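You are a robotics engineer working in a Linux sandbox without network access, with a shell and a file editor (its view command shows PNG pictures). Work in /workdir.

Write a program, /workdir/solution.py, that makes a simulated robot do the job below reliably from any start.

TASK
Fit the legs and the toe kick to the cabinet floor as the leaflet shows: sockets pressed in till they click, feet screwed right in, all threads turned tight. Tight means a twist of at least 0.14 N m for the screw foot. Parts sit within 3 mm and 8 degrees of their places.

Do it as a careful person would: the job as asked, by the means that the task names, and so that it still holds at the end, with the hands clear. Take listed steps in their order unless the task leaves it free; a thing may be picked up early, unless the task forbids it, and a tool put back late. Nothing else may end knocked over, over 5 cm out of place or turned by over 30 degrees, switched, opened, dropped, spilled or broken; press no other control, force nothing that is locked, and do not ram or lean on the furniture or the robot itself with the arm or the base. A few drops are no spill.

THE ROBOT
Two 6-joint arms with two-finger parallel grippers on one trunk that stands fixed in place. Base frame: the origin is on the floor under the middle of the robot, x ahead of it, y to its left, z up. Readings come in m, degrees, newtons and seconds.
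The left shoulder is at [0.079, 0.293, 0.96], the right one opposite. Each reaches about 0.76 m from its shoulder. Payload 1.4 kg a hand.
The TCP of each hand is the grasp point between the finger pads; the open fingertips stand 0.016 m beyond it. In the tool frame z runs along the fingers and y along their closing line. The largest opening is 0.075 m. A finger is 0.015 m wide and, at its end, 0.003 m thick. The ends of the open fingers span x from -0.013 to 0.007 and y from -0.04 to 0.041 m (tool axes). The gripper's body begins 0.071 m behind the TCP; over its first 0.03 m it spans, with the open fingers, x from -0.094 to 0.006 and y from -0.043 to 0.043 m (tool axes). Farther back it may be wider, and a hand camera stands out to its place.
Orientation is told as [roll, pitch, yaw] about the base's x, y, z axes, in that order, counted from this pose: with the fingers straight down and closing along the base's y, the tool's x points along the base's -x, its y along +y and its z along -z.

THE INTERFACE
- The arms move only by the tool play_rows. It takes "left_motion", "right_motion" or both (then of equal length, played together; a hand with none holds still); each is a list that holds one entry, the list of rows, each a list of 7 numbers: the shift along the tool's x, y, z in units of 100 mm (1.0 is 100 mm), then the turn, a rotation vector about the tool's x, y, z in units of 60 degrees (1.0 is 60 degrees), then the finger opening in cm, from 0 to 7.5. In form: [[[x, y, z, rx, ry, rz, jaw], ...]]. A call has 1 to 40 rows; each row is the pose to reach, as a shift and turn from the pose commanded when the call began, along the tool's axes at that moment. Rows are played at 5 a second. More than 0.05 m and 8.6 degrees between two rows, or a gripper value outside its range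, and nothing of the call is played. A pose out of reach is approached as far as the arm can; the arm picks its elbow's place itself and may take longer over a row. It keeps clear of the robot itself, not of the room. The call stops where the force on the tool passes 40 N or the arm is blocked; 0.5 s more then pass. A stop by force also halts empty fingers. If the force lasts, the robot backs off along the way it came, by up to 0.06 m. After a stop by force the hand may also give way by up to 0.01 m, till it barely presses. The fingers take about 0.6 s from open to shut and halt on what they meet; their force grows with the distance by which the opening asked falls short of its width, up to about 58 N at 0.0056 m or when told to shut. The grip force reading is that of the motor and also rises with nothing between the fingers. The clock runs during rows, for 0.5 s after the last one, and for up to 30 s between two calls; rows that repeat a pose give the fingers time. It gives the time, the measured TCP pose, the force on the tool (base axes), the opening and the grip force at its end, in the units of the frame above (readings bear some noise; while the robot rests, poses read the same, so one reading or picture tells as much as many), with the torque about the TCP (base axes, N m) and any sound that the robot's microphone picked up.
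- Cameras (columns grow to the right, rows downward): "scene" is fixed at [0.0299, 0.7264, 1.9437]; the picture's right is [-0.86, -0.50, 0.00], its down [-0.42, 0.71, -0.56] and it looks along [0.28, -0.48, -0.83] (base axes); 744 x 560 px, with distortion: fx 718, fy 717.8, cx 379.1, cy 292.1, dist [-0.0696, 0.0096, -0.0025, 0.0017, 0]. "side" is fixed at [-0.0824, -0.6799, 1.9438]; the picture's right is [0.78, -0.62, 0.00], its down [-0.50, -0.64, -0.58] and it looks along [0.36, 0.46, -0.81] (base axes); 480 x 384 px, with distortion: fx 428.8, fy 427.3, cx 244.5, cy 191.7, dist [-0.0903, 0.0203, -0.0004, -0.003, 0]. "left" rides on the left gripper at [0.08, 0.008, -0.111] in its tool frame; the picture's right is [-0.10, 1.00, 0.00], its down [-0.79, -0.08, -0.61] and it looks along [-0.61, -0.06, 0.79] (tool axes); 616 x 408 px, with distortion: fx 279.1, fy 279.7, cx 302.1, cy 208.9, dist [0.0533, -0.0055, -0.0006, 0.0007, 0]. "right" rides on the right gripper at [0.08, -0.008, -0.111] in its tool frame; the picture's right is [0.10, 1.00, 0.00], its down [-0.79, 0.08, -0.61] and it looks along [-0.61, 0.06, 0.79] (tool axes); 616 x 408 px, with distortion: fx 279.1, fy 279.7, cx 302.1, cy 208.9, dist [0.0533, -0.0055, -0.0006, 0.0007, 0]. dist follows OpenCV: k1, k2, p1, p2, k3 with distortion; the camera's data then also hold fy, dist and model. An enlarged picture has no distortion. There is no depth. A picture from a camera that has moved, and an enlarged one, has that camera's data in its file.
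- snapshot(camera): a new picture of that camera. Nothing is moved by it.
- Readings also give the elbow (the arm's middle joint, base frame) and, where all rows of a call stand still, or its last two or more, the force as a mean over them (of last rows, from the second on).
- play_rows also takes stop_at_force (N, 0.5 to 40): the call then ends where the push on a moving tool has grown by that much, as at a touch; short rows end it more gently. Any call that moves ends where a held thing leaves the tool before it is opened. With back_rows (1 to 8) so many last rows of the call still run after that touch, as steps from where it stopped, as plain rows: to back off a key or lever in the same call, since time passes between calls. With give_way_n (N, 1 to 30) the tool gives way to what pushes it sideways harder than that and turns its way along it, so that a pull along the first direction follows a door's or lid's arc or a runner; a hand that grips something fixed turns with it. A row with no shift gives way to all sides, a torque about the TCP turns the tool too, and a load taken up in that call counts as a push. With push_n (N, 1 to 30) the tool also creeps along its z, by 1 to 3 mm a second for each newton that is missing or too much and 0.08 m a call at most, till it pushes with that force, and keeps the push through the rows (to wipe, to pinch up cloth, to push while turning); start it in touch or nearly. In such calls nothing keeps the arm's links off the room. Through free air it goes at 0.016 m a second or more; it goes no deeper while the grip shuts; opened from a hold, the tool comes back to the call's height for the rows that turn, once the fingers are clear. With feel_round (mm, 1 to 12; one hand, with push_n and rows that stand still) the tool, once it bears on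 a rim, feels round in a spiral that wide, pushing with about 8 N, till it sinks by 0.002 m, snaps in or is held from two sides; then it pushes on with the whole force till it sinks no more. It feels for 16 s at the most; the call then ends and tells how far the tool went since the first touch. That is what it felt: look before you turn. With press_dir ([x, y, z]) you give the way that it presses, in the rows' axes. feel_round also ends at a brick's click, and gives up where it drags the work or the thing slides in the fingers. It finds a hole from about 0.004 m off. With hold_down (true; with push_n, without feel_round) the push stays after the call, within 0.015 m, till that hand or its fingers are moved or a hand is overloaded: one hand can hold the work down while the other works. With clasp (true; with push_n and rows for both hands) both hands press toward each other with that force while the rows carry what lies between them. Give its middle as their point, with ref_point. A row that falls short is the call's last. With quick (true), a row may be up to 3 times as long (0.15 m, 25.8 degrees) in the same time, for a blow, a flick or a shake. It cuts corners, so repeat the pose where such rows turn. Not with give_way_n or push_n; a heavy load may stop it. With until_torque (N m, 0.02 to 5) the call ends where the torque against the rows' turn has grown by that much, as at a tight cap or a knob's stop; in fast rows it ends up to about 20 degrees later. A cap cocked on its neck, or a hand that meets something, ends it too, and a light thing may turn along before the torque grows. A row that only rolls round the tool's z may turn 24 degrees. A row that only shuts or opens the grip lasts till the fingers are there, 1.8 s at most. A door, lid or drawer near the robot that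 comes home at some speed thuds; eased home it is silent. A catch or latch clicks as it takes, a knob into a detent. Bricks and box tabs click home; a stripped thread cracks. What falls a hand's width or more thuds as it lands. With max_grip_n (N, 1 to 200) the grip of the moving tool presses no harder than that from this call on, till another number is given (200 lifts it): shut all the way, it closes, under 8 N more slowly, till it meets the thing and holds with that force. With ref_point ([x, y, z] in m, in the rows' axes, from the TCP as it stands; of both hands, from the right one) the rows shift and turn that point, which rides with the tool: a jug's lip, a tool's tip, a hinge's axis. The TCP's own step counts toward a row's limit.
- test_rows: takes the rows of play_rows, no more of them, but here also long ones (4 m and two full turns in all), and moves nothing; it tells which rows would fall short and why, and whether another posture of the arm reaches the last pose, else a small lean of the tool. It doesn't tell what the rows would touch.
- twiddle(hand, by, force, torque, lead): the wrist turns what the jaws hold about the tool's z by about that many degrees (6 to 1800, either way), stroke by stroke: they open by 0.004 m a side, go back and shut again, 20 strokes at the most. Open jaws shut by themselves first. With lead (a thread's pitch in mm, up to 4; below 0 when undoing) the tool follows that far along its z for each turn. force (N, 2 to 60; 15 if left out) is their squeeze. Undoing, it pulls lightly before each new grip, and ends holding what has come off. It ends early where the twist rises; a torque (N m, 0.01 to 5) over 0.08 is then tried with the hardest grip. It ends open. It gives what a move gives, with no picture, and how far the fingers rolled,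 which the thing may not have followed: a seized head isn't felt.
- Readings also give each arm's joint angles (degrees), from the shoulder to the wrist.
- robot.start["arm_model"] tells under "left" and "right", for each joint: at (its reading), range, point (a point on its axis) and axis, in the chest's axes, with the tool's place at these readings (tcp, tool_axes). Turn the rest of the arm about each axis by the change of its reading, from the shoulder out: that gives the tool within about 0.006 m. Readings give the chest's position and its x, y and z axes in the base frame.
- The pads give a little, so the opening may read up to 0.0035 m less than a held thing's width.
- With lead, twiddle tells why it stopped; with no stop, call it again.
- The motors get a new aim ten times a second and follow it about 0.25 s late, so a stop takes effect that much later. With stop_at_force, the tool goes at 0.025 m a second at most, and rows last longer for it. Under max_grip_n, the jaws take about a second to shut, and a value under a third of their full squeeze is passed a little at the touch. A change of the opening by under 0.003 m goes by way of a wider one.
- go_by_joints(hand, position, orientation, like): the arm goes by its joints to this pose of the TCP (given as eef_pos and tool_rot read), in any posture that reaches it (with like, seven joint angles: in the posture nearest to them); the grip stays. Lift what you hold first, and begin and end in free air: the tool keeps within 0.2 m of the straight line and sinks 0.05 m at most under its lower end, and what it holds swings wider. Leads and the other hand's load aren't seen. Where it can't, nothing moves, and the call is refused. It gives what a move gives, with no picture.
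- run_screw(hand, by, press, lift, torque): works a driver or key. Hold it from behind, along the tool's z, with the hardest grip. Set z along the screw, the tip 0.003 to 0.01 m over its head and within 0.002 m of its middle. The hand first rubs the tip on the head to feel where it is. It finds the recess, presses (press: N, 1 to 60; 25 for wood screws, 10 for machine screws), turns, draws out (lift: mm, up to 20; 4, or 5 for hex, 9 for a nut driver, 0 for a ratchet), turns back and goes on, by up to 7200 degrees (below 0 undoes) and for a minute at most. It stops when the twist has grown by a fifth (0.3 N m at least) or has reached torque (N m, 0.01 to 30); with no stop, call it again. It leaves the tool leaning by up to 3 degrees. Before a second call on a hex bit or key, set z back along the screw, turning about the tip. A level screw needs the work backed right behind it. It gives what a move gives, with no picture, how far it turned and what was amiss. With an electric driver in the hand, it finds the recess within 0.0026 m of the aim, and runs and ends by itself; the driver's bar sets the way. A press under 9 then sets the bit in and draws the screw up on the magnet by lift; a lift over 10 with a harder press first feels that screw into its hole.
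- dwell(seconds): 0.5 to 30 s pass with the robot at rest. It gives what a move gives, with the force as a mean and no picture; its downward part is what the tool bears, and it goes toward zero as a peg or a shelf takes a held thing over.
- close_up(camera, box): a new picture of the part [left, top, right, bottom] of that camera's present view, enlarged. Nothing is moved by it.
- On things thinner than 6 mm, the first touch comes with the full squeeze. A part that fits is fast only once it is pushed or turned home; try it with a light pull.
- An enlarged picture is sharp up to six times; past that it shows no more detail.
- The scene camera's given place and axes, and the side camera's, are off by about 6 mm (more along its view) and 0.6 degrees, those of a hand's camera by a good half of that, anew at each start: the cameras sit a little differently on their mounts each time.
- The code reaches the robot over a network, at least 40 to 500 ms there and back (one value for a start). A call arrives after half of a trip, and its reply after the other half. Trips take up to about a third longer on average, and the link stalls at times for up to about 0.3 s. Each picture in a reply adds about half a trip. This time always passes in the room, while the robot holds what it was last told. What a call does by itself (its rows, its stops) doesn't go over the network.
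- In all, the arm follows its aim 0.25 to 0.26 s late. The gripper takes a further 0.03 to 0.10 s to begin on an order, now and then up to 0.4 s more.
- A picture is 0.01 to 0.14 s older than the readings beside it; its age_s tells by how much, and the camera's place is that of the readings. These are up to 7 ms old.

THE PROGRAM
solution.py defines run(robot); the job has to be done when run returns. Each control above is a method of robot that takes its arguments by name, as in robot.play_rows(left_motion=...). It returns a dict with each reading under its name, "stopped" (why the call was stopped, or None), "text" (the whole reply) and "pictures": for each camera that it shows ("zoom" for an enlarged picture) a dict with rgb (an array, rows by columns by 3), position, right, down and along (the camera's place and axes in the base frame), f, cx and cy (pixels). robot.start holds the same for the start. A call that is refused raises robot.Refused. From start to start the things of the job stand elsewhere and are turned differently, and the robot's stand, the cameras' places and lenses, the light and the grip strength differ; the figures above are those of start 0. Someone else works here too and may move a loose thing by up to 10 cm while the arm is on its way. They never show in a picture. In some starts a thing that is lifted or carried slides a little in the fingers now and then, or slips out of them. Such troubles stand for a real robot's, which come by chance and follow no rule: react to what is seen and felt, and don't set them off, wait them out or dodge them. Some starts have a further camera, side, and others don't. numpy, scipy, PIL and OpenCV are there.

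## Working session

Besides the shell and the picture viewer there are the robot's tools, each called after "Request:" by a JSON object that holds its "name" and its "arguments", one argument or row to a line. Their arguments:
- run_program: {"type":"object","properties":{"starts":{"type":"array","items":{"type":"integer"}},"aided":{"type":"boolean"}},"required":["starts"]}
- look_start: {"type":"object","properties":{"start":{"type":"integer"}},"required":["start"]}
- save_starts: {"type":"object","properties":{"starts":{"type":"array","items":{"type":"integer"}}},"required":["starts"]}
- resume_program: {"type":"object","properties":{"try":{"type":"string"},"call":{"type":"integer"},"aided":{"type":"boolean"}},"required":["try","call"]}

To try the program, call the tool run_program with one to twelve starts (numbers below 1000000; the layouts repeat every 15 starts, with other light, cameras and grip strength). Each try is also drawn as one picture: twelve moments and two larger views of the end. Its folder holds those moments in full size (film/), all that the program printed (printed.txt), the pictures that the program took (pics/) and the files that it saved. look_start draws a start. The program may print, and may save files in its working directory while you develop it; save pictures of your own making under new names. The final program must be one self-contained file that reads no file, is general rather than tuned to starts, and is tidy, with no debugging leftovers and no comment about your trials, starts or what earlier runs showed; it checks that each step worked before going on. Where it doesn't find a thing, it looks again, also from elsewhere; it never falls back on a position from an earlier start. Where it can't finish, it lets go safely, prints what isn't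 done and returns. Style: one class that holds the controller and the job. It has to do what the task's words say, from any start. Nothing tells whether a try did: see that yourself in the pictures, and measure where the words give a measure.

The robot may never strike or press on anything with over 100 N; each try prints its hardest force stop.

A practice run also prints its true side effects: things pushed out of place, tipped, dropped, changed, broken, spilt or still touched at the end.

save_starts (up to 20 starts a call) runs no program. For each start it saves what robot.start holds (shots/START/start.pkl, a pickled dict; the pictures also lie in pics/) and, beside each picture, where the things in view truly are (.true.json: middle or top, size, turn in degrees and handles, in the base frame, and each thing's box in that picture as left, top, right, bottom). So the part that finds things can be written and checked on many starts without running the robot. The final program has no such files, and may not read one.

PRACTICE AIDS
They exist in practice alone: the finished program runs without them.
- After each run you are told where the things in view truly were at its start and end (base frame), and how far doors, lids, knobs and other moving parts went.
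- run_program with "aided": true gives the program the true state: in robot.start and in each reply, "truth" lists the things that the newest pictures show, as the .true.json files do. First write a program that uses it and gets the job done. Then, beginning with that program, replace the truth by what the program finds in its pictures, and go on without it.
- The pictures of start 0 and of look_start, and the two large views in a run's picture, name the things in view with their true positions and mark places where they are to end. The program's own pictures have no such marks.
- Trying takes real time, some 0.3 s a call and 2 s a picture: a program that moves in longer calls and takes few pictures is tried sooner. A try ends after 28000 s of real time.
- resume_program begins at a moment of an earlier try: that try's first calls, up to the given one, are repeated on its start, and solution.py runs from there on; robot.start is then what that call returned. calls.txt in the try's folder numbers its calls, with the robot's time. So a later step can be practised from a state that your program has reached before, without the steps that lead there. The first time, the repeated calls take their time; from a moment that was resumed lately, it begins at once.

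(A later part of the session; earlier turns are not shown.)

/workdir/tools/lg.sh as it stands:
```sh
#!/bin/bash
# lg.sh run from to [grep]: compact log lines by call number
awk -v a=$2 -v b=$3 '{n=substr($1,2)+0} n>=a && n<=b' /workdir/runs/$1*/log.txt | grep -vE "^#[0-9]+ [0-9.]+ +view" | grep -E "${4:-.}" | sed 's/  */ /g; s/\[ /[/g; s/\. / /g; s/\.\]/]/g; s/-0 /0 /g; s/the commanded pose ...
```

```bash
cd /workdir; W=200 tools/lg.sh 025_start100003 232 262; echo; W=200 tools/lg.sh 025_start124 283 312; echo;  W=200 tools/lg.sh 025_start100003 585 625
```

```text
#232 407.6 l move<release 5 tcp [-71.4 -114.5 138.2] off [-1.1 0.6 -7.7 0.2 0.5 0 ] F [1.4 -0.4 -0.3] T [0.01 -0.02 0.05] gap 52.8 0.0
#233 407.6 fit49 leave_on_leg<deliver TUBE v[64] moved [-0.4 0.4 1.1 0 -0.6 0.1] at [-74.9 -119.1 25.6 1 0 -180 ] score 0.97 n 83
#233 407.6 STEP 2 x clip real 848 cpu 65
#234 414.3 l travel<park 21 tcp [-230 500.9 248.5] off [0.9 2.5 0.1 0 -0.4 0 ] F [1.2 0.4 0.5] T [0 0 0.04] gap 52.8 0.1
#235 419.8 r travel<go_over 24 tcp [235.6 -213.8 70.9] off [0.3 2 1.9 0.2 0 0.1] F [-11.1 -1.8 0 ] T [0 0.07 0.03] gap 59.8 0.1
#236 419.8 fit50 refit<look_closely CLIP v[65] moved [2.9 -1.4 2.7 -0.1 -0.1 8.9] at [245.5 -219.2 3.4 -0.2 0.1 173.9] score 0.90 n 104
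#237 421.9 r travel<go_over 4 tcp [234.7 -217.7 65 ] off [-3.2 0.7 -6.5 -0.1 0.8 -0.1] F [2.4 1 0.4] T [0.02 0.03 0 ] gap 59.8 0.1
#237 421.9 GRASP right clip [245 -219 12] pitch 25 joints [5 70 45 41 2 16]
#238 423.1 r move<close_on 2 tcp [239.7 -216.9 63.5] off [1.8 1.5 5.4 0.1 -0.5 0.2] F [0.9 0 0.5] T [-0.03 0.02 0 ] gap 59.8 0.1
#239 424.8 r move<close_on 5 tcp [239.1 -217.1 31.3] off [1.2 1.3 4.7 0.1 -0.5 0.2] F [-1.9 -0.3 0.3] T [-0.03 0.01 -0.01] gap 59.8 0.2
#240 425.8 r settle<close_on 1 tcp [240.2 -217 27.6] off [2.3 1.5 1.1 0.1 -0.3 0.2] F [4.8 -0.3 0.4] T [-0.01 0.06 0.01] gap 59.8 0.0
#241 426.7 r settle<close_on 1 tcp [233.9 -217.5 18.7] off [-3.9 0.9 -7.8 0 0.8 0.2] F [-9.1 -0.8 0.1] T [-0.04 -0.11 0.03] gap 59.8 0.0
#241 426.7 TROUBLE in next_step RuntimeError("the hand didn't get down to the clip") ['next_step:2459', 'next_step:2366', 'advance:1814', 'fetch:1691', 'close_on:2475', 'close_on:1728']
#242 427.7 r let_go<work 1 tcp [234.2 -217.6 18.7] off [-0.2 0.5 -0.2 -0.1 0 0.1] F [3.2 1.6 -0.7] T [-0.01 0.02 0.03] gap 59.8 0.0
#243 428.6 r set_gap<let_go 1 tcp [234.1 -217.6 18.6] off [-0.3 0.5 -0.3 -0.1 0 0.1] F [0.8 -0.1 0.4] T [-0.03 0.03 0 ] gap 59.8 0.1
#244 431.4 r let_go<work 10 tcp [206.8 -220.3 175.4] off [1 0.7 -4.8 -0.1 0 0.1] F [2.4 0.1 0.9] T [0.02 0.02 -0.03] gap 59.8 0.0
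#245 432.4 l renew_order<survey 0 tcp [-229.9 500.3 248.2] off [1 1.8 -0.2 -0.1 -0.4 0 ] F [-0.3 1.3 0.4] T [0.02 -0.04 -0.01] gap 52.8 0.1
#246 437.5 r travel<park 22 tcp [-416.6 -473.7 251.7] off [0.8 -2.4 0.3 -0.1 0.1 0 ] F [0.3 0.3 1.7] T [0.07 -0.01 0.04] gap 59.8 0.1
#247 438.5 r renew_order<survey 0 tcp [-416.9 -472.2 251 ] off [0.5 -0.9 -0.4 0.1 0.1 -0.1] F [-0.7 -1.3 0.2] T [0 0 -0.03] gap 59.8 0.0
#252 438.5 fit51 best_of<see_kick KICK v[70] moved [0 0 -0.1 -0.1 -0.3 0 ] at [185.4 -0.1 5.9 -0.1 -0.3 -0.1] score 0.80 n 233
#252 438.5 fit52 best_of<see_kick KICK v[70] moved [0 0 -0.1 -0.1 -0.3 0 ] at [185.4 -0.1 5.9 -0.1 -0.3 -0.1] score 0.80 n 233
#252 438.5 SURVEY [('toe kick', 185, 0, 56, 0), ('holder', -5, 316, 11, 0), ('holder', 27, -310, 12, 0), ('clip', 247, -51, 9, 0), ('clip', 245, -219, 12, 0), ('foot', 256, -324, 30, 0), ('foot', -85,
#252 438.5 STEP 2 x clip real 932 cpu 84
#253 463.6 r travel<go_over 24 tcp [238.8 -219.5 73.4] off [0.9 -1.1 1.9 0 -0.1 0.1] F [1 -0.4 1.2] T [0.01 0 0.02] gap 59.8 0.0
#254 463.6 fit53 refit<look_closely CLIP v[71] moved [-1.1 0.2 -0.6 -0.1 0.1 0.1] at [244.4 -219.1 2.9 -0.1 0.2 174 ] score 0.91 n 106
#255 465.7 r travel<go_over 4 tcp [234.7 -218.1 65.5] off [-2.1 2.1 -5.5 -0.2 0.6 -0.2] F [6.3 1.2 -0.4] T [-0.04 0.06 -0.03] gap 59.8 0.1
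#255 465.7 GRASP right clip [244 -219 12] pitch 25 joints [4 69 46 39 -5 1]
#256 466.8 r move<close_on 2 tcp [236.4 -220.2 60.2] off [-0.4 0 2.7 0 -0.1 0 ] F [1.1 0.9 -0.6] T [-0.04 0.06 -0.06] gap 59.8 0.1
#257 468.6 r move<close_on 5 tcp [238.2 -219.7 33.2] off [1.4 0.5 7.2 0 -0.7 0 ] F [-10 -0.9 1 ] T [0 0.04 -0.02] gap 59.8 0.1
#258 469.7 r settle<close_on 1 tcp [239.8 -218.9 27 ] off [3 1.3 1 0.2 -0.2 0.3] F [10.3 0.4 -0.9] T [0 0.14 0.03] gap 59.8 0.2
#259 470.7 r settle<close_on 1 tcp [234.1 -219.9 19.6] off [-2.8 0.3 -6.4 0 0.9 0.2] F [6.5 0.2 -0.6] T [-0.01 0.09 -0.01] gap 59.8 0.0
#260 472.3 r set_gap<close_on 1 tcp [233.4 -220.3 19 ] off [-3.5 -0.1 -7 -0.1 0.8 0.2] F [1.7 0 0.3] T [-0.02 0 0 ] gap 41.9 57.3
#261 474.1 r move<fetch 5 load [246.2 -218.8 45.9] off [-1.7 0.1 -9 -0.1 0.6 0.2] F [2.6 0.6 -0.2] T [0.02 0.02 -0.01] gap 41.9 57.1
#262 474.1 fit54 regard_load<fetch CLIP v[72] moved [0.2 0.7 0 -0.1 -0.4 -0.2] at [246.4 -218.2 45.8 -0.9 0.1 173.8] score 0.86 n 73

#284 427.0 fit55 best_of<see_kick KICK v[85, 86] moved [0 0 -0.1 0 -0.3 0 ] at [185.3 -0.4 5.9 0 -0.3 0 ] score 0.79 n 463
#284 427.0 fit56 best_of<see_kick KICK v[85, 86] moved [0 0 -0.1 0 -0.3 0 ] at [185.3 -0.4 5.9 0 -0.3 0 ] score 0.79 n 463
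#284 427.0 SURVEY [('toe kick', 185, 0, 56, 0), ('holder', 28, -311, 11, 0), ('holder', 27, 312, 11, 0), ('foot', 190, -304, 29, 0), ('foot', 126, -457, 33, 0), ('foot', -146, -332, 33, 0), ('foot', -
#284 427.0 STEP 1 x clip real 1068 cpu 117
#285 450.4 r travel<go_over 18 tcp [190.6 -225.1 70.2] off [0.2 -2 4 -0.2 -0.1 -0.5] F [-3.5 0.7 0.8] T [-0.01 -0.03 -0.02] gap 60.2 0.0
#286 450.4 fit57 refit<look_closely CLIP v[87] moved [0.3 -0.6 2 0 -0.3 0.6] at [199.1 -218.5 2.4 0.1 -0.4 2.6] score 0.84 n 117
#287 451.6 r travel<go_over 2 tcp [190.8 -223.6 69.7] off [0 0.1 1.5 0.1 0.1 -0.3] F [1.4 0.4 -1.1] T [0 0.02 -0.04] gap 60.2 0.0
#287 451.6 GRASP right clip [199 -219 11] pitch 40 joints [-4 74 42 28 -23 -27]
#288 452.5 r move<close_on 2 tcp [195 -224.2 59.9] off [4.2 -0.5 5.2 -0.1 -1.4 -0.2] F [3.7 -0.3 -0.3] T [0.1 -0.02 -0.01] gap 60.2 0.0
#289 454.1 r move<close_on 5 tcp [198 -227.1 38.8] off [7.3 -3.3 15.6 -0.1 -2 -0.3] F [-1.1 -1.3 1.8] T [0.13 -0.01 0.03] gap 60.2 0.1
#290 454.9 r settle<close_on 1 tcp [200 -227 38] off [9.3 -3.3 14.9 -0.1 -2.5 -0.4] F [7.4 -1.7 4.6] T [0.25 0.17 -0.01] gap 60.2 0.1
#291 455.6 r settle<close_on 1 tcp [198.4 -225.9 34.8] off [7.7 -2.2 11.7 0.1 -1.7 0 ] F [-6.3 -2.2 5.6] T [0.2 -0.04 0 ] gap 60.2 0.1
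#291 455.6 TROUBLE in next_step RuntimeError("the hand didn't get down to the clip") ['next_step:2459', 'next_step:2366', 'advance:1814', 'fetch:1691', 'close_on:2475', 'close_on:1728']
#292 456.4 r let_go<work 1 tcp [200.1 -226.5 36.4] off [1.5 0.3 1.7 0 -0.4 0.1] F [-2.7 0.9 -1.1] T [0.09 -0.06 -0.02] gap 60.2 0.1
#293 457.2 r set_gap<let_go 1 tcp [201.5 -226.4 38.1] off [2.8 0.4 3.4 0 -0.6 0.1] F [-0.8 0.1 0.7] T [-0.01 -0.05 -0.01] gap 60.2 0.1
#294 459.5 r let_go<work 9 tcp [176.6 -223.5 168.9] off [0.3 0.3 -7.5 0.1 0.5 0 ] F [3.8 -0.6 -0.3] T [0.01 0 0.01] gap 60.2 0.1
#295 460.3 l renew_order<survey 0 tcp [-518.6 574.1 249.2] off [-0.4 1.1 -1 0.1 0 0 ] F [0.2 0.1 -0.2] T [0.01 0.03 0.02] gap 52.8 0.0
#296 464.3 r travel<park 17 tcp [-333.1 -414.5 253.5] off [3 -1.1 0.7 -0.1 -0.3 0.6] F [1.2 -1.3 1 ] T [0 -0.08 0.04] gap 60.2 0.1
#297 465.0 r renew_order<survey 0 tcp [-333.4 -414.7 253.5] off [2.7 -1.2 0.7 -0.1 -0.3 0.5] F [0.9 -1 -0.1] T [-0.03 -0.02 -0.01] gap 60.2 0.2
#307 465.0 fit58 best_of<see_kick KICK v[96, 97] moved [-0.2 4.5 -0.1 0 -0.3 0.6] at [185.1 4.1 5.9 0 -0.3 0.6] score 0.79 n 462
#307 465.0 fit59 best_of<see_kick KICK v[96, 97] moved [-0.2 4.6 -0.1 0 -0.3 0.6] at [185.1 4.2 5.9 0 -0.3 0.6] score 0.79 n 462
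#307 465.0 SURVEY [('toe kick', 185, 4, 56, 0), ('holder', 28, -311, 11, 0), ('holder', 27, 312, 11, 0), ('foot', 190, -304, 29, 0), ('foot', 126, -457, 33, 0), ('foot', -146, -332, 33, 0), ('foot', -
#307 465.0 STEP 1 x clip real 1133 cpu 136
#308 488.8 r travel<go_over 18 tcp [191.1 -227.8 71.7] off [0.3 -4.1 3.6 -0.2 -0.3 -0.6] F [3.5 -0.4 0.3] T [0 0 -0.01] gap 60.2 0.1
#309 488.8 fit60 refit<look_closely CLIP v[98] moved [1.3 0.3 0.9 -0.1 -0.1 0 ] at [200.4 -218.2 3.3 0 -0.5 2.6] score 0.86 n 117
#310 490.1 r travel<go_over 2 tcp [192.4 -227.4 73.3] off [0.4 -4 4.2 -0.1 -0.3 -0.5] F [-7.8 1 -0.1] T [0 -0.06 -0.01] gap 60.2 0.0
#310 490.1 GRASP right clip [200 -218 12] pitch 40 joints [-4 75 41 28 -23 -27]
#311 491.0 r move<close_on 2 tcp [192.5 -224.2 55 ] off [0.5 -0.8 -0.5 0.3 -0.1 0 ] F [10.8 -1.6 -0.2] T [0 0.11 0 ] gap 60.2 0.0
#312 492.6 r move<close_on 5 tcp [201.1 -225.9 41.9] off [9.1 -2.5 17.8 -0.2 -2.2 -0.3] F [-0.1 -0.6 2.8] T [0.12 0 0.07] gap 60.2 0.0

#585 1065.5 r set_gap<open_hand 1 tcp [-75.7 -122.1 129.4] off [0.2 0.1 0.3 -0.1 0.1 1.2] F [-0.2 -0.4 0.1] T [0.01 0 0.08] gap 75.0 0.1
#586 1066.8 r swing<tighten 3 tcp [-76.5 -120.4 131 ] off [0.7 0.6 1.4 -0.1 0 0.3] F [-0.9 -1.1 0.1] T [-0.01 -0.05 0 ] gap 75.0 0.0
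#586 1066.8 RESULT tighten True
#587 1068.6 r screw 5 tcp [-76.5 -120.4 173.3] off [0.7 0.6 -1.7 -0.2 0.3 0.4] F [0.2 0.3 -2.1] T [-0.01 -0.04 -0.02] gap 75.0 0.0
#588 1068.6 fit127 see_foot<screw FOOT v[120] moved [-0.3 -0.5 -1.7 -0.4 0.3 0 ] at [-74.7 -119.4 94.3 -0.4 0.3 0 ] score 0.90 n 142
#588 1068.6 fit128 see_foot<screw FOOT v[120] moved [-0.4 -0.6 -9.1 -0.4 0.3 0 ] at [-74.8 -119.5 94.4 -0.4 0.3 0 ] score 0.90 n 142
#588 1068.6 fit129 see_foot<screw FOOT v[120] moved [-1.6 -1.4 -7 1 -1.5 0 ] at [-76 -120.3 104 1 -1.5 0 ] score 0.55 n 141
#588 1068.6 STEP 1 x foot real 2091 cpu 111
#589 1075.2 r travel<park 20 tcp [-416.9 -474.3 251.9] off [0.5 -2.9 0.5 0 -0.2 0.2] F [-0.7 -2.5 1.3] T [0.03 0.01 -0.03] gap 75.0 0.0
#590 1080.4 l travel<go_over 22 tcp [253.3 52.6 84.8] off [1.4 1.9 4.1 0 -0.2 0.4] F [-2.2 1 -0.4] T [-0.03 -0.04 0.02] gap 72.0 0.0
#591 1080.4 fit130 refit<look_closely FOOT v[121] moved [4.1 -1.2 0.6 0.2 -0.3 1.3] at [260.6 46.5 -0.5 0 0.1 1.5] score 0.77 n 130
#592 1082.1 l travel<go_over 2 tcp [251.9 53.7 81 ] off [-0.2 2.6 -5.3 -0.1 0.5 -0.1] F [-4.7 1.7 -0.8] T [-0.03 -0.09 -0.03] gap 72.0 0.0
#592 1082.1 GRASP left foot [261 47 31] pitch 40 joints [-25 71 42 23 4 7]
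#593 1083.2 l move<close_on 2 tcp [252.1 51.6 76 ] off [0 0.5 3.1 0.2 0.1 0.1] F [-4.2 1.5 0.3] T [-0.01 0 -0.02] gap 72.0 0.1
#594 1085.0 l move<close_on 5 tcp [254.1 50.9 50.6] off [2.1 -0.2 9.3 -0.2 -0.7 0 ] F [-3.4 0.7 0.6] T [0.03 0.02 -0.02] gap 72.0 0.1
#595 1086.0 l settle<close_on 1 tcp [252.5 51.9 40.6] off [0.4 0.8 -0.8 0.1 -0.1 0.2] F [-9.9 5.5 1.1] T [0 -0.05 -0.04] gap 72.0 0.0
#596 1087.6 l set_gap<close_on 1 tcp [253.8 51 40.9] off [1.7 -0.1 -0.4 -0.2 -0.5 0.1] F [-3.1 1.6 0 ] T [0 -0.03 0.02] gap 52.0 56.7
#597 1089.4 l move<fetch 5 load [257.6 47.4 36.6] off [-0.7 0.4 -8.1 0.2 0.4 0.1] F [-2.7 0.7 -0.3] T [-0.02 -0.04 -0.02] gap 52.0 56.5
#598 1089.4 fit131 regard_load<fetch FOOT v[122] moved [-1.3 1.1 1.5 1 0.4 0 ] at [257.1 48.2 39.4 1.4 1.2 1.5] score 0.76 n 89
#598 1089.4 TROUBLE in next_step RuntimeError('there is no clear way for the left arm') ['next_step:2459', 'next_step:2366', 'advance:1816', 'deliver:1863', 'take_aim:1875', 'travel:1266']
#599 1092.5 l move<let_go 4 load [258.8 47.3 60.1] off [1.3 -0.6 -1.1 -0.1 -0.4 0.1] F [-4.2 2.5 -0.6] T [-0.02 -0.1 -0.02] gap 52.0 56.6
#600 1100.8 l travel<set_down 21 load [-1.7 300.3 69.2] off [-1.5 0.2 0.3 0.1 0.3 0.2] F [-0.4 -0.5 0.8] T [0 0.03 -0.03] gap 52.0 56.8
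#601 1100.8 fit132 regard_load<set_down FOOT v[123] moved [-0.4 0 0.1 -0.1 0 0.1] at [-1.8 300.6 69.5 0.1 0.2 30.2] score 0.78 n 89
#602 1103.0 l move<set_down 5 load [0.1 300 32.8] off [0.2 0 0.9 -0.1 0.1 0 ] F [0.2 -0.1 1.1] T [0.01 0.01 -0.03] gap 52.0 57.4
#603 1105.2 l move<set_down 7 load [2.9 299.8 25.2] off [2.6 -0.1 2.2 -0.1 -0.4 0 ] F [-0.2 -0.7 2 ] T [-0.04 0.07 0 ] gap 52.0 56.8
#604 1106.5 l bear<set_down 3 load [4.3 299.1 24.4] off [13.9 -1.7 11 -0.2 -3.6 0 ] F [-2 -0.8 4.7] T [0.01 0.13 -0.01] gap 52.0 56.8
#605 1107.5 l release<set_down 1 load [6.1 298.5 25.4] off [1.8 -0.1 1.2 0 -0.4 0 ] F [-2.1 1.2 -1.6] T [-0.01 0.01 -0.04] gap 52.0 56.2
#606 1108.7 l set_gap<release 1 tcp [-0.8 299.2 64.7] off [2.7 -0.3 1.1 0 -0.6 -0.1] F [0.4 1.1 1.6] T [0.04 0.02 0 ] gap 72.0 0.0
#607 1110.4 l move<release 5 tcp [-5.1 298.6 105.6] off [-1.7 -0.9 -3.1 0.1 0 -0.1] F [-0.5 1.4 -1.7] T [-0.04 -0.04 0.01] gap 72.0 0.0
#608 1110.4 fit133 refit<look_closely FOOT v[124] moved [4.4 -0.3 -0.8 0.3 0.1 -0.9] at [8.7 298.8 23.2 0.3 0 29.1] score 0.79 n 123
#609 1111.8 l let_go<work 1 tcp [-5.5 298.8 105.4] off [-1 0.6 -0.4 0 0.3 0.1] F [1 0.7 0.2] T [0.01 0.01 0.01] gap 72.0 0.0
#610 1112.8 l set_gap<let_go 1 tcp [-5.4 298.8 105.4] off [-1 0.5 -0.4 0 0.3 0.1] F [0.1 -0.7 -0.8] T [0.01 -0.04 0.01] gap 72.0 0.0
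#611 1114.8 l let_go<work 6 tcp [-5.6 297.8 176.1] off [-1.4 0.6 -3.9 0 0.5 0 ] F [-0.7 0.2 -0.8] T [0.01 -0.04 -0.01] gap 72.0 0.1
#612 1117.9 l travel<park 12 tcp [-231.1 499.1 247 ] off [-0.2 0.6 -1.4 -0.1 0.3 -0.3] F [-0.4 0.3 -1.2] T [0.05 0.01 -0.01] gap 72.0 0.0
#613 1118.9 l renew_order<survey 0 tcp [-231.1 499.1 247.1] off [-0.2 0.6 -1.3 -0.1 0.3 -0.3] F [-0.3 0.5 -0.7] T [0.01 -0.02 0.01] gap 72.0 0.1
#614 1119.8 r renew_order<survey 0 tcp [-417.2 -472.7 251.6] off [0.2 -1.3 0.2 0 -0.1 0.2] F [0 -1.2 0.8] T [-0.02 0 -0.02] gap 75.0 0.1
#619 1119.8 fit134 best_of<see_kick KICK v[129] moved [0 0 0 -0.1 -0.1 0 ] at [-135.8 -5 18 -0.1 -0.1 -0.2] score 0.68 n 232
#619 1119.8 fit135 best_of<see_kick KICK v[129] moved [0 -0.1 0 -0.1 -0.1 0 ] at [-135.9 -5.1 18 -0.1 -0.1 -0.2] score 0.68 n 232
#619 1119.8 SURVEY [('holder', -5, 316, 11, 0), ('holder', 27, -310, 12, 0), ('toe kick', -136, -5, 68, 0), ('foot', 9, 299, 55, 0)] fitted [('socket', 0), ('socket', 1), ('socket', 3), ('socket', 2),
#619 1119.8 STEP 1 x foot real 2175 cpu 119
#620 1127.7 l travel<go_over 13 tcp [2.4 300.3 106 ] off [-2.6 0.7 -1.6 0.3 0.1 0.6] F [-0.5 1 2 ] T [0.02 0.07 0.01] gap 72.0 0.1
#621 1127.7 fit136 refit<look_closely FOOT v[130] moved [-0.8 -0.6 -1.6 0.2 0.1 1 ] at [7.9 298.2 21.6 0.5 0.1 30.1] score 0.85 n 139
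#622 1129.8 l travel<go_over 4 tcp [6.2 299.4 106.7] off [1.1 0.7 0.1 -0.4 -0.4 0 ] F [-1.3 0.4 0.5] T [-0.02 0.01 0 ] gap 72.0 0.0
#622 1129.8 GRASP left foot [8 298 54] pitch 0 joints [-5 33 103 41 1 14]
#623 1130.9 l move<close_on 2 tcp [5.7 298.8 95.6] off [0.5 0.1 2.5 0.2 0 -0.1] F [0.3 -0.2 0.6] T [0.01 0.04 -0.02] gap 72.0 0.0
#624 1132.7 l move<close_on 5 tcp [5.5 298.9 63.8] off [0.4 0.2 2.2 0.2 0 0.1] F [1.3 0.2 2.4] T [0.01 0.05 0 ] gap 72.0 0.2
#625 1133.6 l settle<close_on 1 tcp [5.7 299 61.7] off [0.6 0.4 0.1 0.2 0 0.1] F [0.6 -0.5 0.9] T [-0.02 0.01 -0.03] gap 72.0 0.1
```

```bash
cd /workdir; cat src/m_job.py
```

```text
    # ------------------------------------------------------------------------------------------------ the legs

    def advance(self, name):
        """Brings one part of a kind to its leg, or does what has to come before that."""
        legs = LEGS[self.open_legs(name)]
        strays = [thing for thing in self.loose if thing.kind.name in LEG_PARTS
                  and np.linalg.norm(legs - middle_of(thing)[:2], axis=1).min() < 70 * MM]
        parts = strays[:1] or self.things(name)
        if not parts:
            self.doubts = []
            raise RuntimeError(f"no {name} is to be seen")
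        fitting = parts[0].kind.name == name
        grasp = self.plan(parts, fitting) or self.make_way(parts, legs, fitting)
        arm = grasp and self.fetch(grasp)
        if arm:
            self.deliver(arm, grasp.prospects)

    def nip_for(self, parts, without=(), only_far=True):
        """The best way to draw one of some parts nearer, or None; as a rule only of those that no hand can grasp."""
        if only_far:
            parts = [part for part in parts if np.isinf(grasp_table(self.arms, part.kind, part.pose, self.bodies(part, *without)).min())]
        nips_found = [best_nip(self.arms, part, self.bodies(part, *without)) for part in parts]
        return min(filter(None, nips_found), key=lambda nip: nip.cost, default=None)

    def make_way(self, parts, legs, fitting):
        """Where none of some parts can be brought to its place: draws one nearer, or stands the toe kick elsewhere, or
        gives the grasp with which to take another part out of the way."""
        places = np.vstack([[middle_of(part) for part in parts], np.c_[legs, [FLOOR_TOP] * len(legs)]])
        others = [thing for thing in self.loose if thing.kind.name != "holder" and all(thing is not part for part in parts)
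                  and apart(thing.pose, KICK_READY) > 20 * MM]
        others = sorted(others, key=lambda thing: distances(places, [(thing.kind.shape, thing.pose)], 0.3).min())[:4]
        nip = self.nip_for(parts)
        options = [(nip.cost, None)] if nip else []
        for group in [[other] for other in others] + [others] * (len(others) > 1):
            way = self.plan(parts, fitting, group) or self.nip_for(parts, group)
            options += [(way.cost + 50 * len(group) ** 2 * (len(group) > 1) + STAGING * (1 + 2 * other.kind.large), other)
                        for other in group if way]
        for _, other in sorted(options, key=lambda option: option[0]):
            if other is None:
                return self.draw_nearer(nip)
            if other.kind.large:
                return self.stand_kick(other)
            grasp = self.plan([other], False, reserved=[(middle_of(part), 0.17) for part in parts])
            if grasp:
                return grasp
        nip = self.nip_for(parts, only_far=False)
        if nip:
            return self.draw_nearer(nip)
        for part in parts:
            self.doubts.append(middle_of(part))
            self.forget(part)
        raise RuntimeError(f"no {parts[0].kind.name} can be brought to its place")

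    def deliver(self, arm, prospects):
        """Fits the part in the hand where it can go straight to a leg; else sets it down."""
        kind = arm.load.kind
        for _ in range(2):
            cost, goal = self.best_place(arm, prospects.goals, prospects.goal_costs, kind.entry - kind.seat + HOVER)
            cost += blindness(inverse(arm.load.grip))
            if np.isinf(cost) or cost > self.best_place(arm, prospects.rests, prospects.rest_costs, RISE)[0] + 4:
                break
            leg = int(np.linalg.norm(LEGS - goal[:2, 3], axis=1).argmin())
            entry = self.take_aim(arm, leg, shift(z=kind.entry - kind.seat) @ goal)
            if entry is not None and self.feel_in(arm, entry):
                return self.leave_on_leg(arm, leg)
            self.move(arm, shift(z=kind.entry + HOVER - self.load_pose(arm)[2, 3]) @ true_pose(arm, arm.aim), 0.4)
        self.set_down(arm, prospects)

    def take_aim(self, arm, leg, entry):
        """Brings a part over its leg and sees both in one picture. Gives the pose in which it should enter, or None
        if it has slid in the fingers so far that the hand can't bring it there."""
        kind = arm.load.kind
        support = self.fitted.get(({"tube": "socket", "clip": "tube", "foot": "tube"}.get(kind.name), leg))
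        shape, pose = (support.kind.shape, support.pose) if support else (LEG_HOLES, shift(*LEGS[leg]))
        self.travel(arm, self.load_joints(arm, shift(z=HOVER) @ entry))
        view = self.regard_load(arm, carry(pose, shape.corners))
        spread = np.r_[np.array([2.5, 2.5, 0.2]) * MM, np.array([1, 1, 0] if kind.entry > 0.1 else [0.1, 0.1, 0.5]) * DEG + 1e-4]
        fit = fit_shape([view], shape, pose, spread, [(kind.shape, self.load_pose(arm)), *self.screens(support)])
        if fit and fit.score < FOUND:
            self.forget(support)
            raise RuntimeError("the leg isn't where it was seen")
        if fit:
            entry = shift(*(carry(fit.pose, [(0, 0, kind.entry - pose[2, 3])])[0] - entry[:3, 3])[:2]) @ entry
        cost = pose_costs(arm, (shift(z=kind.seat - kind.entry) @ entry @ inverse(arm.load.grip))[None], arm.load.width,
                          self.bodies(), kind.entry - kind.seat, 25 * DEG)
        self.trim(arm)
        return entry if np.isfinite(cost[0]) else None

    def tap(self, arm, pose, force):
        """Lowers the load onto a pose and bears on it lightly. Tells where it got to from there."""
        path = np.array([self.load_joints(arm, shift(z=height * MM) @ pose) for height in (10, 10, 7, 4, 1.5, -2, -5)])
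        stopped = self.play(arm, path[:4])
        self.trim(arm, 0.6)
        stopped = stopped or self.play(arm, path[4:] + np.outer((0, 0.5, 1), self.leaning(arm, -UP * force, pose[:3, 3])))
        if not self.holds(arm) or (stopped and "reach" not in stopped):
            raise RuntimeError(f"the {arm.load.kind.name} was stopped over its leg: {stopped}")
        return self.load_pose(arm)[:3, 3] - pose[:3, 3]

    def feel_in(self, arm, entry):
        """Taps wherever the opening most likely is, until the part sinks in and goes home. Tells whether it did.

        A foot sinks in so little that the height of the rim is felt first, by a tap well beside the opening.
        """
        kind, sight = arm.load.kind, entry[:3, 3] - self.camera_pose(arm.name)[:3, 3]
        doubt = (np.eye(2) + 0.7 * np.outer(sight[:2], sight[:2]) / sight[2] ** 2) * MM ** 2
        offsets = np.moveaxis(np.mgrid[-32:33, -32:33], 0, -1) * 0.25 * MM
        squares = (offsets @ np.linalg.inv(doubt) * offsets).sum(-1)
        belief, heights, drift = np.exp(-squares / 2) + 0.03 * np.exp(-squares / 12), [], np.zeros(2)
        self.clicked = False
        for number in range(6 if kind.name == "tube" else 15):
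            aim = offsets.reshape(-1, 2)[ndimage.gaussian_filter(belief, 3.2).argmax()]
            rim = np.clip(np.median(heights) + 1 * MM, -2 * MM, 4 * MM) if heights else 0.0
            known = np.median([-0.7 * MM, *heights])
            if kind.name == "foot":
                aim = aim if number else 9 * MM * unit(self.pose(arm)[:2, 1])
                known = max(np.median(heights), -1.5 * MM if number > 2 else -np.inf) if number else -2.3 * MM
            reached = self.tap(arm, shift(*aim - drift, rim) @ entry, 5 if kind.name == "socket" else 3) + (*aim - drift, rim)
            if kind.name == "foot" and reached[2] < -11 * MM:
                raise RuntimeError("the foot didn't meet its tube")
            if reached[2] < known - kind.dip and (kind.name == "foot" or self.push_home(arm, shift(*reached[:2]) @ entry)):
                return True
            heights.append(reached[2])
            drift = np.clip(drift + 0.4 * (reached[:2] - aim), -3 * MM, 3 * MM)
            belief *= 1 - 0.9 / (1 + np.exp((np.linalg.norm(offsets - reached[:2], axis=-1) - 1 * MM) / (0.2 * MM)))
        return False

    def push_home(self, arm, entry):
        """Presses a socket in until it clicks, or slides another part down as far as it goes. Tells whether it got there."""
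        kind = arm.load.kind
        if kind.name == "socket":
            for force in (8, 14, 19, 24, 29, 32):
                stopped = self.bear(arm, shift(z=-6 * MM) @ entry, force)
                if self.clicked or stopped or (force > 12 and self.load_pose(arm)[2, 3] > kind.entry - 2 * MM):
                    break
            for force in (12, 2) * (not self.clicked):
                self.bear(arm, entry, force)
            return self.clicked or self.load_pose(arm)[2, 3] < kind.seat + 1 * MM
        seat = shift(z=kind.seat - kind.entry) @ entry
        if kind.name == "clip":
            seat = level(*(self.fitted["tube", int(np.linalg.norm(LEGS - seat[:2, 3], axis=1).argmin())].pose[:2, 3] + seat[:2, 3]) / 2, kind.seat)
        for force, turn in ((3, 0), (4, 4), (4, -4), (6, 8), (6, -8), (9, 0)):
            height = np.inf
            while self.load_pose(arm)[2, 3] < height - 3 * MM:
                height = self.load_pose(arm)[2, 3]
                share = (kind.entry - max(height - (6 if turn else 12) * MM, kind.seat - 2 * MM)) / (kind.entry - kind.seat)
                self.bear(arm, blend(entry, seat, share) @ spin(2, turn * DEG), force)
                if self.load_pose(arm)[2, 3] < kind.seat + 2.5 * MM:
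                    return True
        return False

    def leave_on_leg(self, arm, leg):
        """Lets go of a part on its leg, a clip with its tab turned exactly to the front, and checks how it sits.
        For a socket its click has told that."""
        kind = arm.load.kind
        if kind.name == "socket":
            self.fitted["socket", leg] = SimpleNamespace(kind=kind, pose=level(*LEGS[leg], kind.seat))
            return self.release(arm, kind.entry - kind.seat + HOVER)
        for _ in range(3 * (kind.name == "clip")):
            self.play(arm, arm.joints[None])
            self.regard_load(arm)
            here = self.load_pose(arm)
            if abs(heading(here)) < 0.8 * DEG:
                break
            self.play(arm, self.load_joints(arm, here @ spin(2, -heading(here)))[None])
        part = SimpleNamespace(kind=kind, pose=level(*self.load_pose(arm)[:2, 3], kind.seat, heading(self.load_pose(arm))))
        self.release(arm, kind.entry - kind.seat + HOVER)
        view = self.photo(arm.name, carry(part.pose, kind.shape.corners), 0.3)
        fit = fit_shape([view], kind.shape, part.pose, np.r_[np.array([1.5, 1.5, 3]) * MM, np.array([1, 1, 3]) * DEG], self.screens())
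        if not fit or fit.score < FOUND:
            raise RuntimeError(f"the {kind.name} isn't seen on its leg")
        part.pose = fit.pose
        if kind.name == "clip":
            self.park(arm)
            seen = self.see_clip(part)
            part.pose = seen if abs(heading(seen)) > 3 * CLIP_SLACK else part.pose
        self.note_on_leg(part, leg, 5 * MM)

    def see_clip(self, clip):
        """The pose of a clip on its leg as the fixed cameras show it; as it was if they don't."""
        views = [self.photo(name, carry(clip.pose, CLIP.corners), 0.5) for name in self.stands]
        fit = fit_shape(views, CLIP, clip.pose, np.r_[1 * MM, 1 * MM, 0.1 * MM, 1e-3, 1e-3, 3 * DEG], self.screens(clip))
        return fit.pose if fit and fit.score > FOUND else clip.pose

    def screw_arc(self, foot):
        """The arm that can turn a foot farthest in one stroke, its grasp, the middle and the angle of the stroke, and
        the turn at which the hand comes and goes."""
        kind, choices = foot.kind, []
        for arm, pitch in itertools.product(self.arms, np.arange(0, 56, 5) * DEG):
            grasp = grasp_poses(kind.grip * UP, 0, pitch, BACKS[0] * np.sin(pitch))
            base = carry(arm.stand, [arm.links.base])[0]
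            yaws = np.arctan2(*(foot.pose[:2, 3] - base[:2])[::-1]) + np.arange(115, -116, -5) * DEG
            poses = rigid(about(2, yaws), (*foot.pose[:2, 3], FOOT_HOME)) @ grasp
            turning, leaving = (np.isfinite(pose_costs(arm, poses, OPEN, self.bodies(foot), height - FOOT_HOME, margin=(6 * MM, room)))
                                for height, room in ((kind.seat, 5 * DEG), (OVER_FOOT, 2 * DEG)))
            for run in ndimage.find_objects(ndimage.label(turning)[0]):
                stroke, middle = min(np.ptp(yaws[run]), np.pi), yaws[run].mean()
                merit = stroke * (1 - 0.6 * pitch) - 2 * (len(arm.sightings) < 5)
                if stroke > 17 * DEG and leaving[run].any():
                    choices.append(SimpleNamespace(arm=arm, grasp=grasp, middle=middle, stroke=stroke, merit=merit,
                                                   door=min(middle - yaws[run][leaving[run]], key=abs)))
        if not choices:
            raise RuntimeError("no hand can turn the foot")
        return max(choices, key=lambda choice: choice.merit)

    def arc_joints(self, arc, turns, heights):
        """Joint angles for the hand at a foot, turned clockwise from the middle of its stroke, with the foot at some heights."""
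        places = np.r_[arc.axis, 0] + np.multiply.outer(heights, UP)
        return joints_for(arc.arm, rigid(about(2, arc.middle - np.asarray(turns)), places) @ arc.grasp)[0]

    def screw(self, leg):
        """Screws a foot in with a light grip by as much as the pictures show to be left, then tightens it with a hard one."""
        foot = self.fitted["foot", leg]
        arc = self.screw_arc(foot)
        arm, arc.axis, arc.arm.gap, tight, stalled = arc.arm, foot.pose[:2, 3], OPEN, False, False
        self.travel(arm, self.arc_joints(arc, arc.door, OVER_FOOT))
        for _ in range(10):
            height = self.see_foot(arm, foot)
            if not hasattr(foot, "home"):
                foot.home = np.clip(height - foot.kind.seat, -3 * MM, 3 * MM) + FOOT_HOME
            left = (height - foot.home) / THREAD_PITCH * 2 * np.pi
            if tight and height < foot.home + 2.5 * MM:
                return self.tight.add(leg)
            arc.axis = (foot.pose[:2, 3] + LEGS[leg]) / 2
            self.trim(arm)
            self.follow(arm, self.arc_joints(arc, arc.door, height + np.array([20, 8, 0]) * MM))
            self.trim(arm, 0.5)
            if left > 50 * DEG and not tight and not stalled:
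                height, stalled = self.spin_foot(arc, height, left)
            else:
                tight, stalled = self.tighten(arc, height), False
                foot.home -= 0.6 * MM * (not tight)
            self.follow(arm, self.arc_joints(arc, arc.door, np.linspace(height, OVER_FOOT, 4)))
        raise RuntimeError("the foot doesn't come right in and tight")

    def see_foot(self, arm, foot):
        """Measures a foot on its tube, and tells the height of its lower end."""
        view = self.photo(arm.name, carry(foot.pose, FOOT.corners), 0.5)
        spread = np.r_[np.array([3, 3, 3]) * MM, 1.5 * DEG, 1.5 * DEG, 1e-4]
        fits = [fit_shape([view], FOOT, level(*foot.pose[:2, 3], z), spread, self.screens(foot), 2)
                for z in np.linspace(FOOT_HOME, foot.kind.seat, 3)]
        fit = best_of(fits)
        if not fit or fit.score < FOUND:
            self.forget(foot)
            raise RuntimeError("the foot isn't seen on its tube")
        foot.pose = level(*carry(fit.pose, [foot.kind.grip * UP])[0, :2], fit.pose[2, 3])
        return fit.pose[2, 3]

    def swing(self, arc, start, end, heights):
        """Turns the hand about the foot's axis."""
        count = 2 + int(abs(end - start) / (14 * DEG))
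        self.follow(arc.arm, self.arc_joints(arc, np.linspace(start, end, count), np.linspace(*heights, count)), quick=True)

    def grip_foot(self, arm, force):
        self.set_gap(arm, 0, max_grip_n=force)
        if abs(self.width(arm) - KINDS["foot"].width) > 5 * MM:
            raise RuntimeError("the fingers didn't close on the foot")

    def open_hand(self, arm):
        self.play(arm, arm.joints[None])
        self.set_gap(arm, OPEN)

    def spin_foot(self, arc, height, angle):
        """Turns a foot in by an angle, stroke by stroke, with a grip that slips at the stop. Tells how high it
        should be then, and whether it has met the stop."""
        strokes = int(np.ceil(angle / arc.stroke))
        arm, half, now = arc.arm, angle / strokes / 2, arc.door
        for _ in range(strokes):
            self.swing(arc, now, -half, (height, height))
            self.grip_foot(arm, 14)
            lower = height - THREAD_PITCH * half / np.pi
            self.swing(arc, -half, half, (height - 1 * MM, lower - 1 * MM))
            now, height, stalled = half, lower, self.reading[f"{arm.name}_torque"][2] > 0.2
            self.open_hand(arm)
            if stalled:
                break
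        self.swing(arc, now, arc.door, (height, height))
        return height, stalled

    def tighten(self, arc, height):
        """Twists a foot with the hardest grip, a little farther each time. Tells whether it stood the twist."""
        arm, tight = arc.arm, False
        turns = np.arange(-1, 1, 3 * DEG / min(arc.stroke / 2, 35 * DEG)) * min(arc.stroke / 2, 35 * DEG)
        self.swing(arc, arc.door, turns[0], (height, height))
        self.grip_foot(arm, 200)
        for turn in turns[1:]:
            self.follow(arm, self.arc_joints(arc, [turn], height - 1 * MM))
            tight = self.reading[f"{arm.name}_torque"][2] > TIGHT
            if tight:
                break
        self.open_hand(arm)
        self.swing(arc, turn, arc.door, (height, height))
        return tight
```

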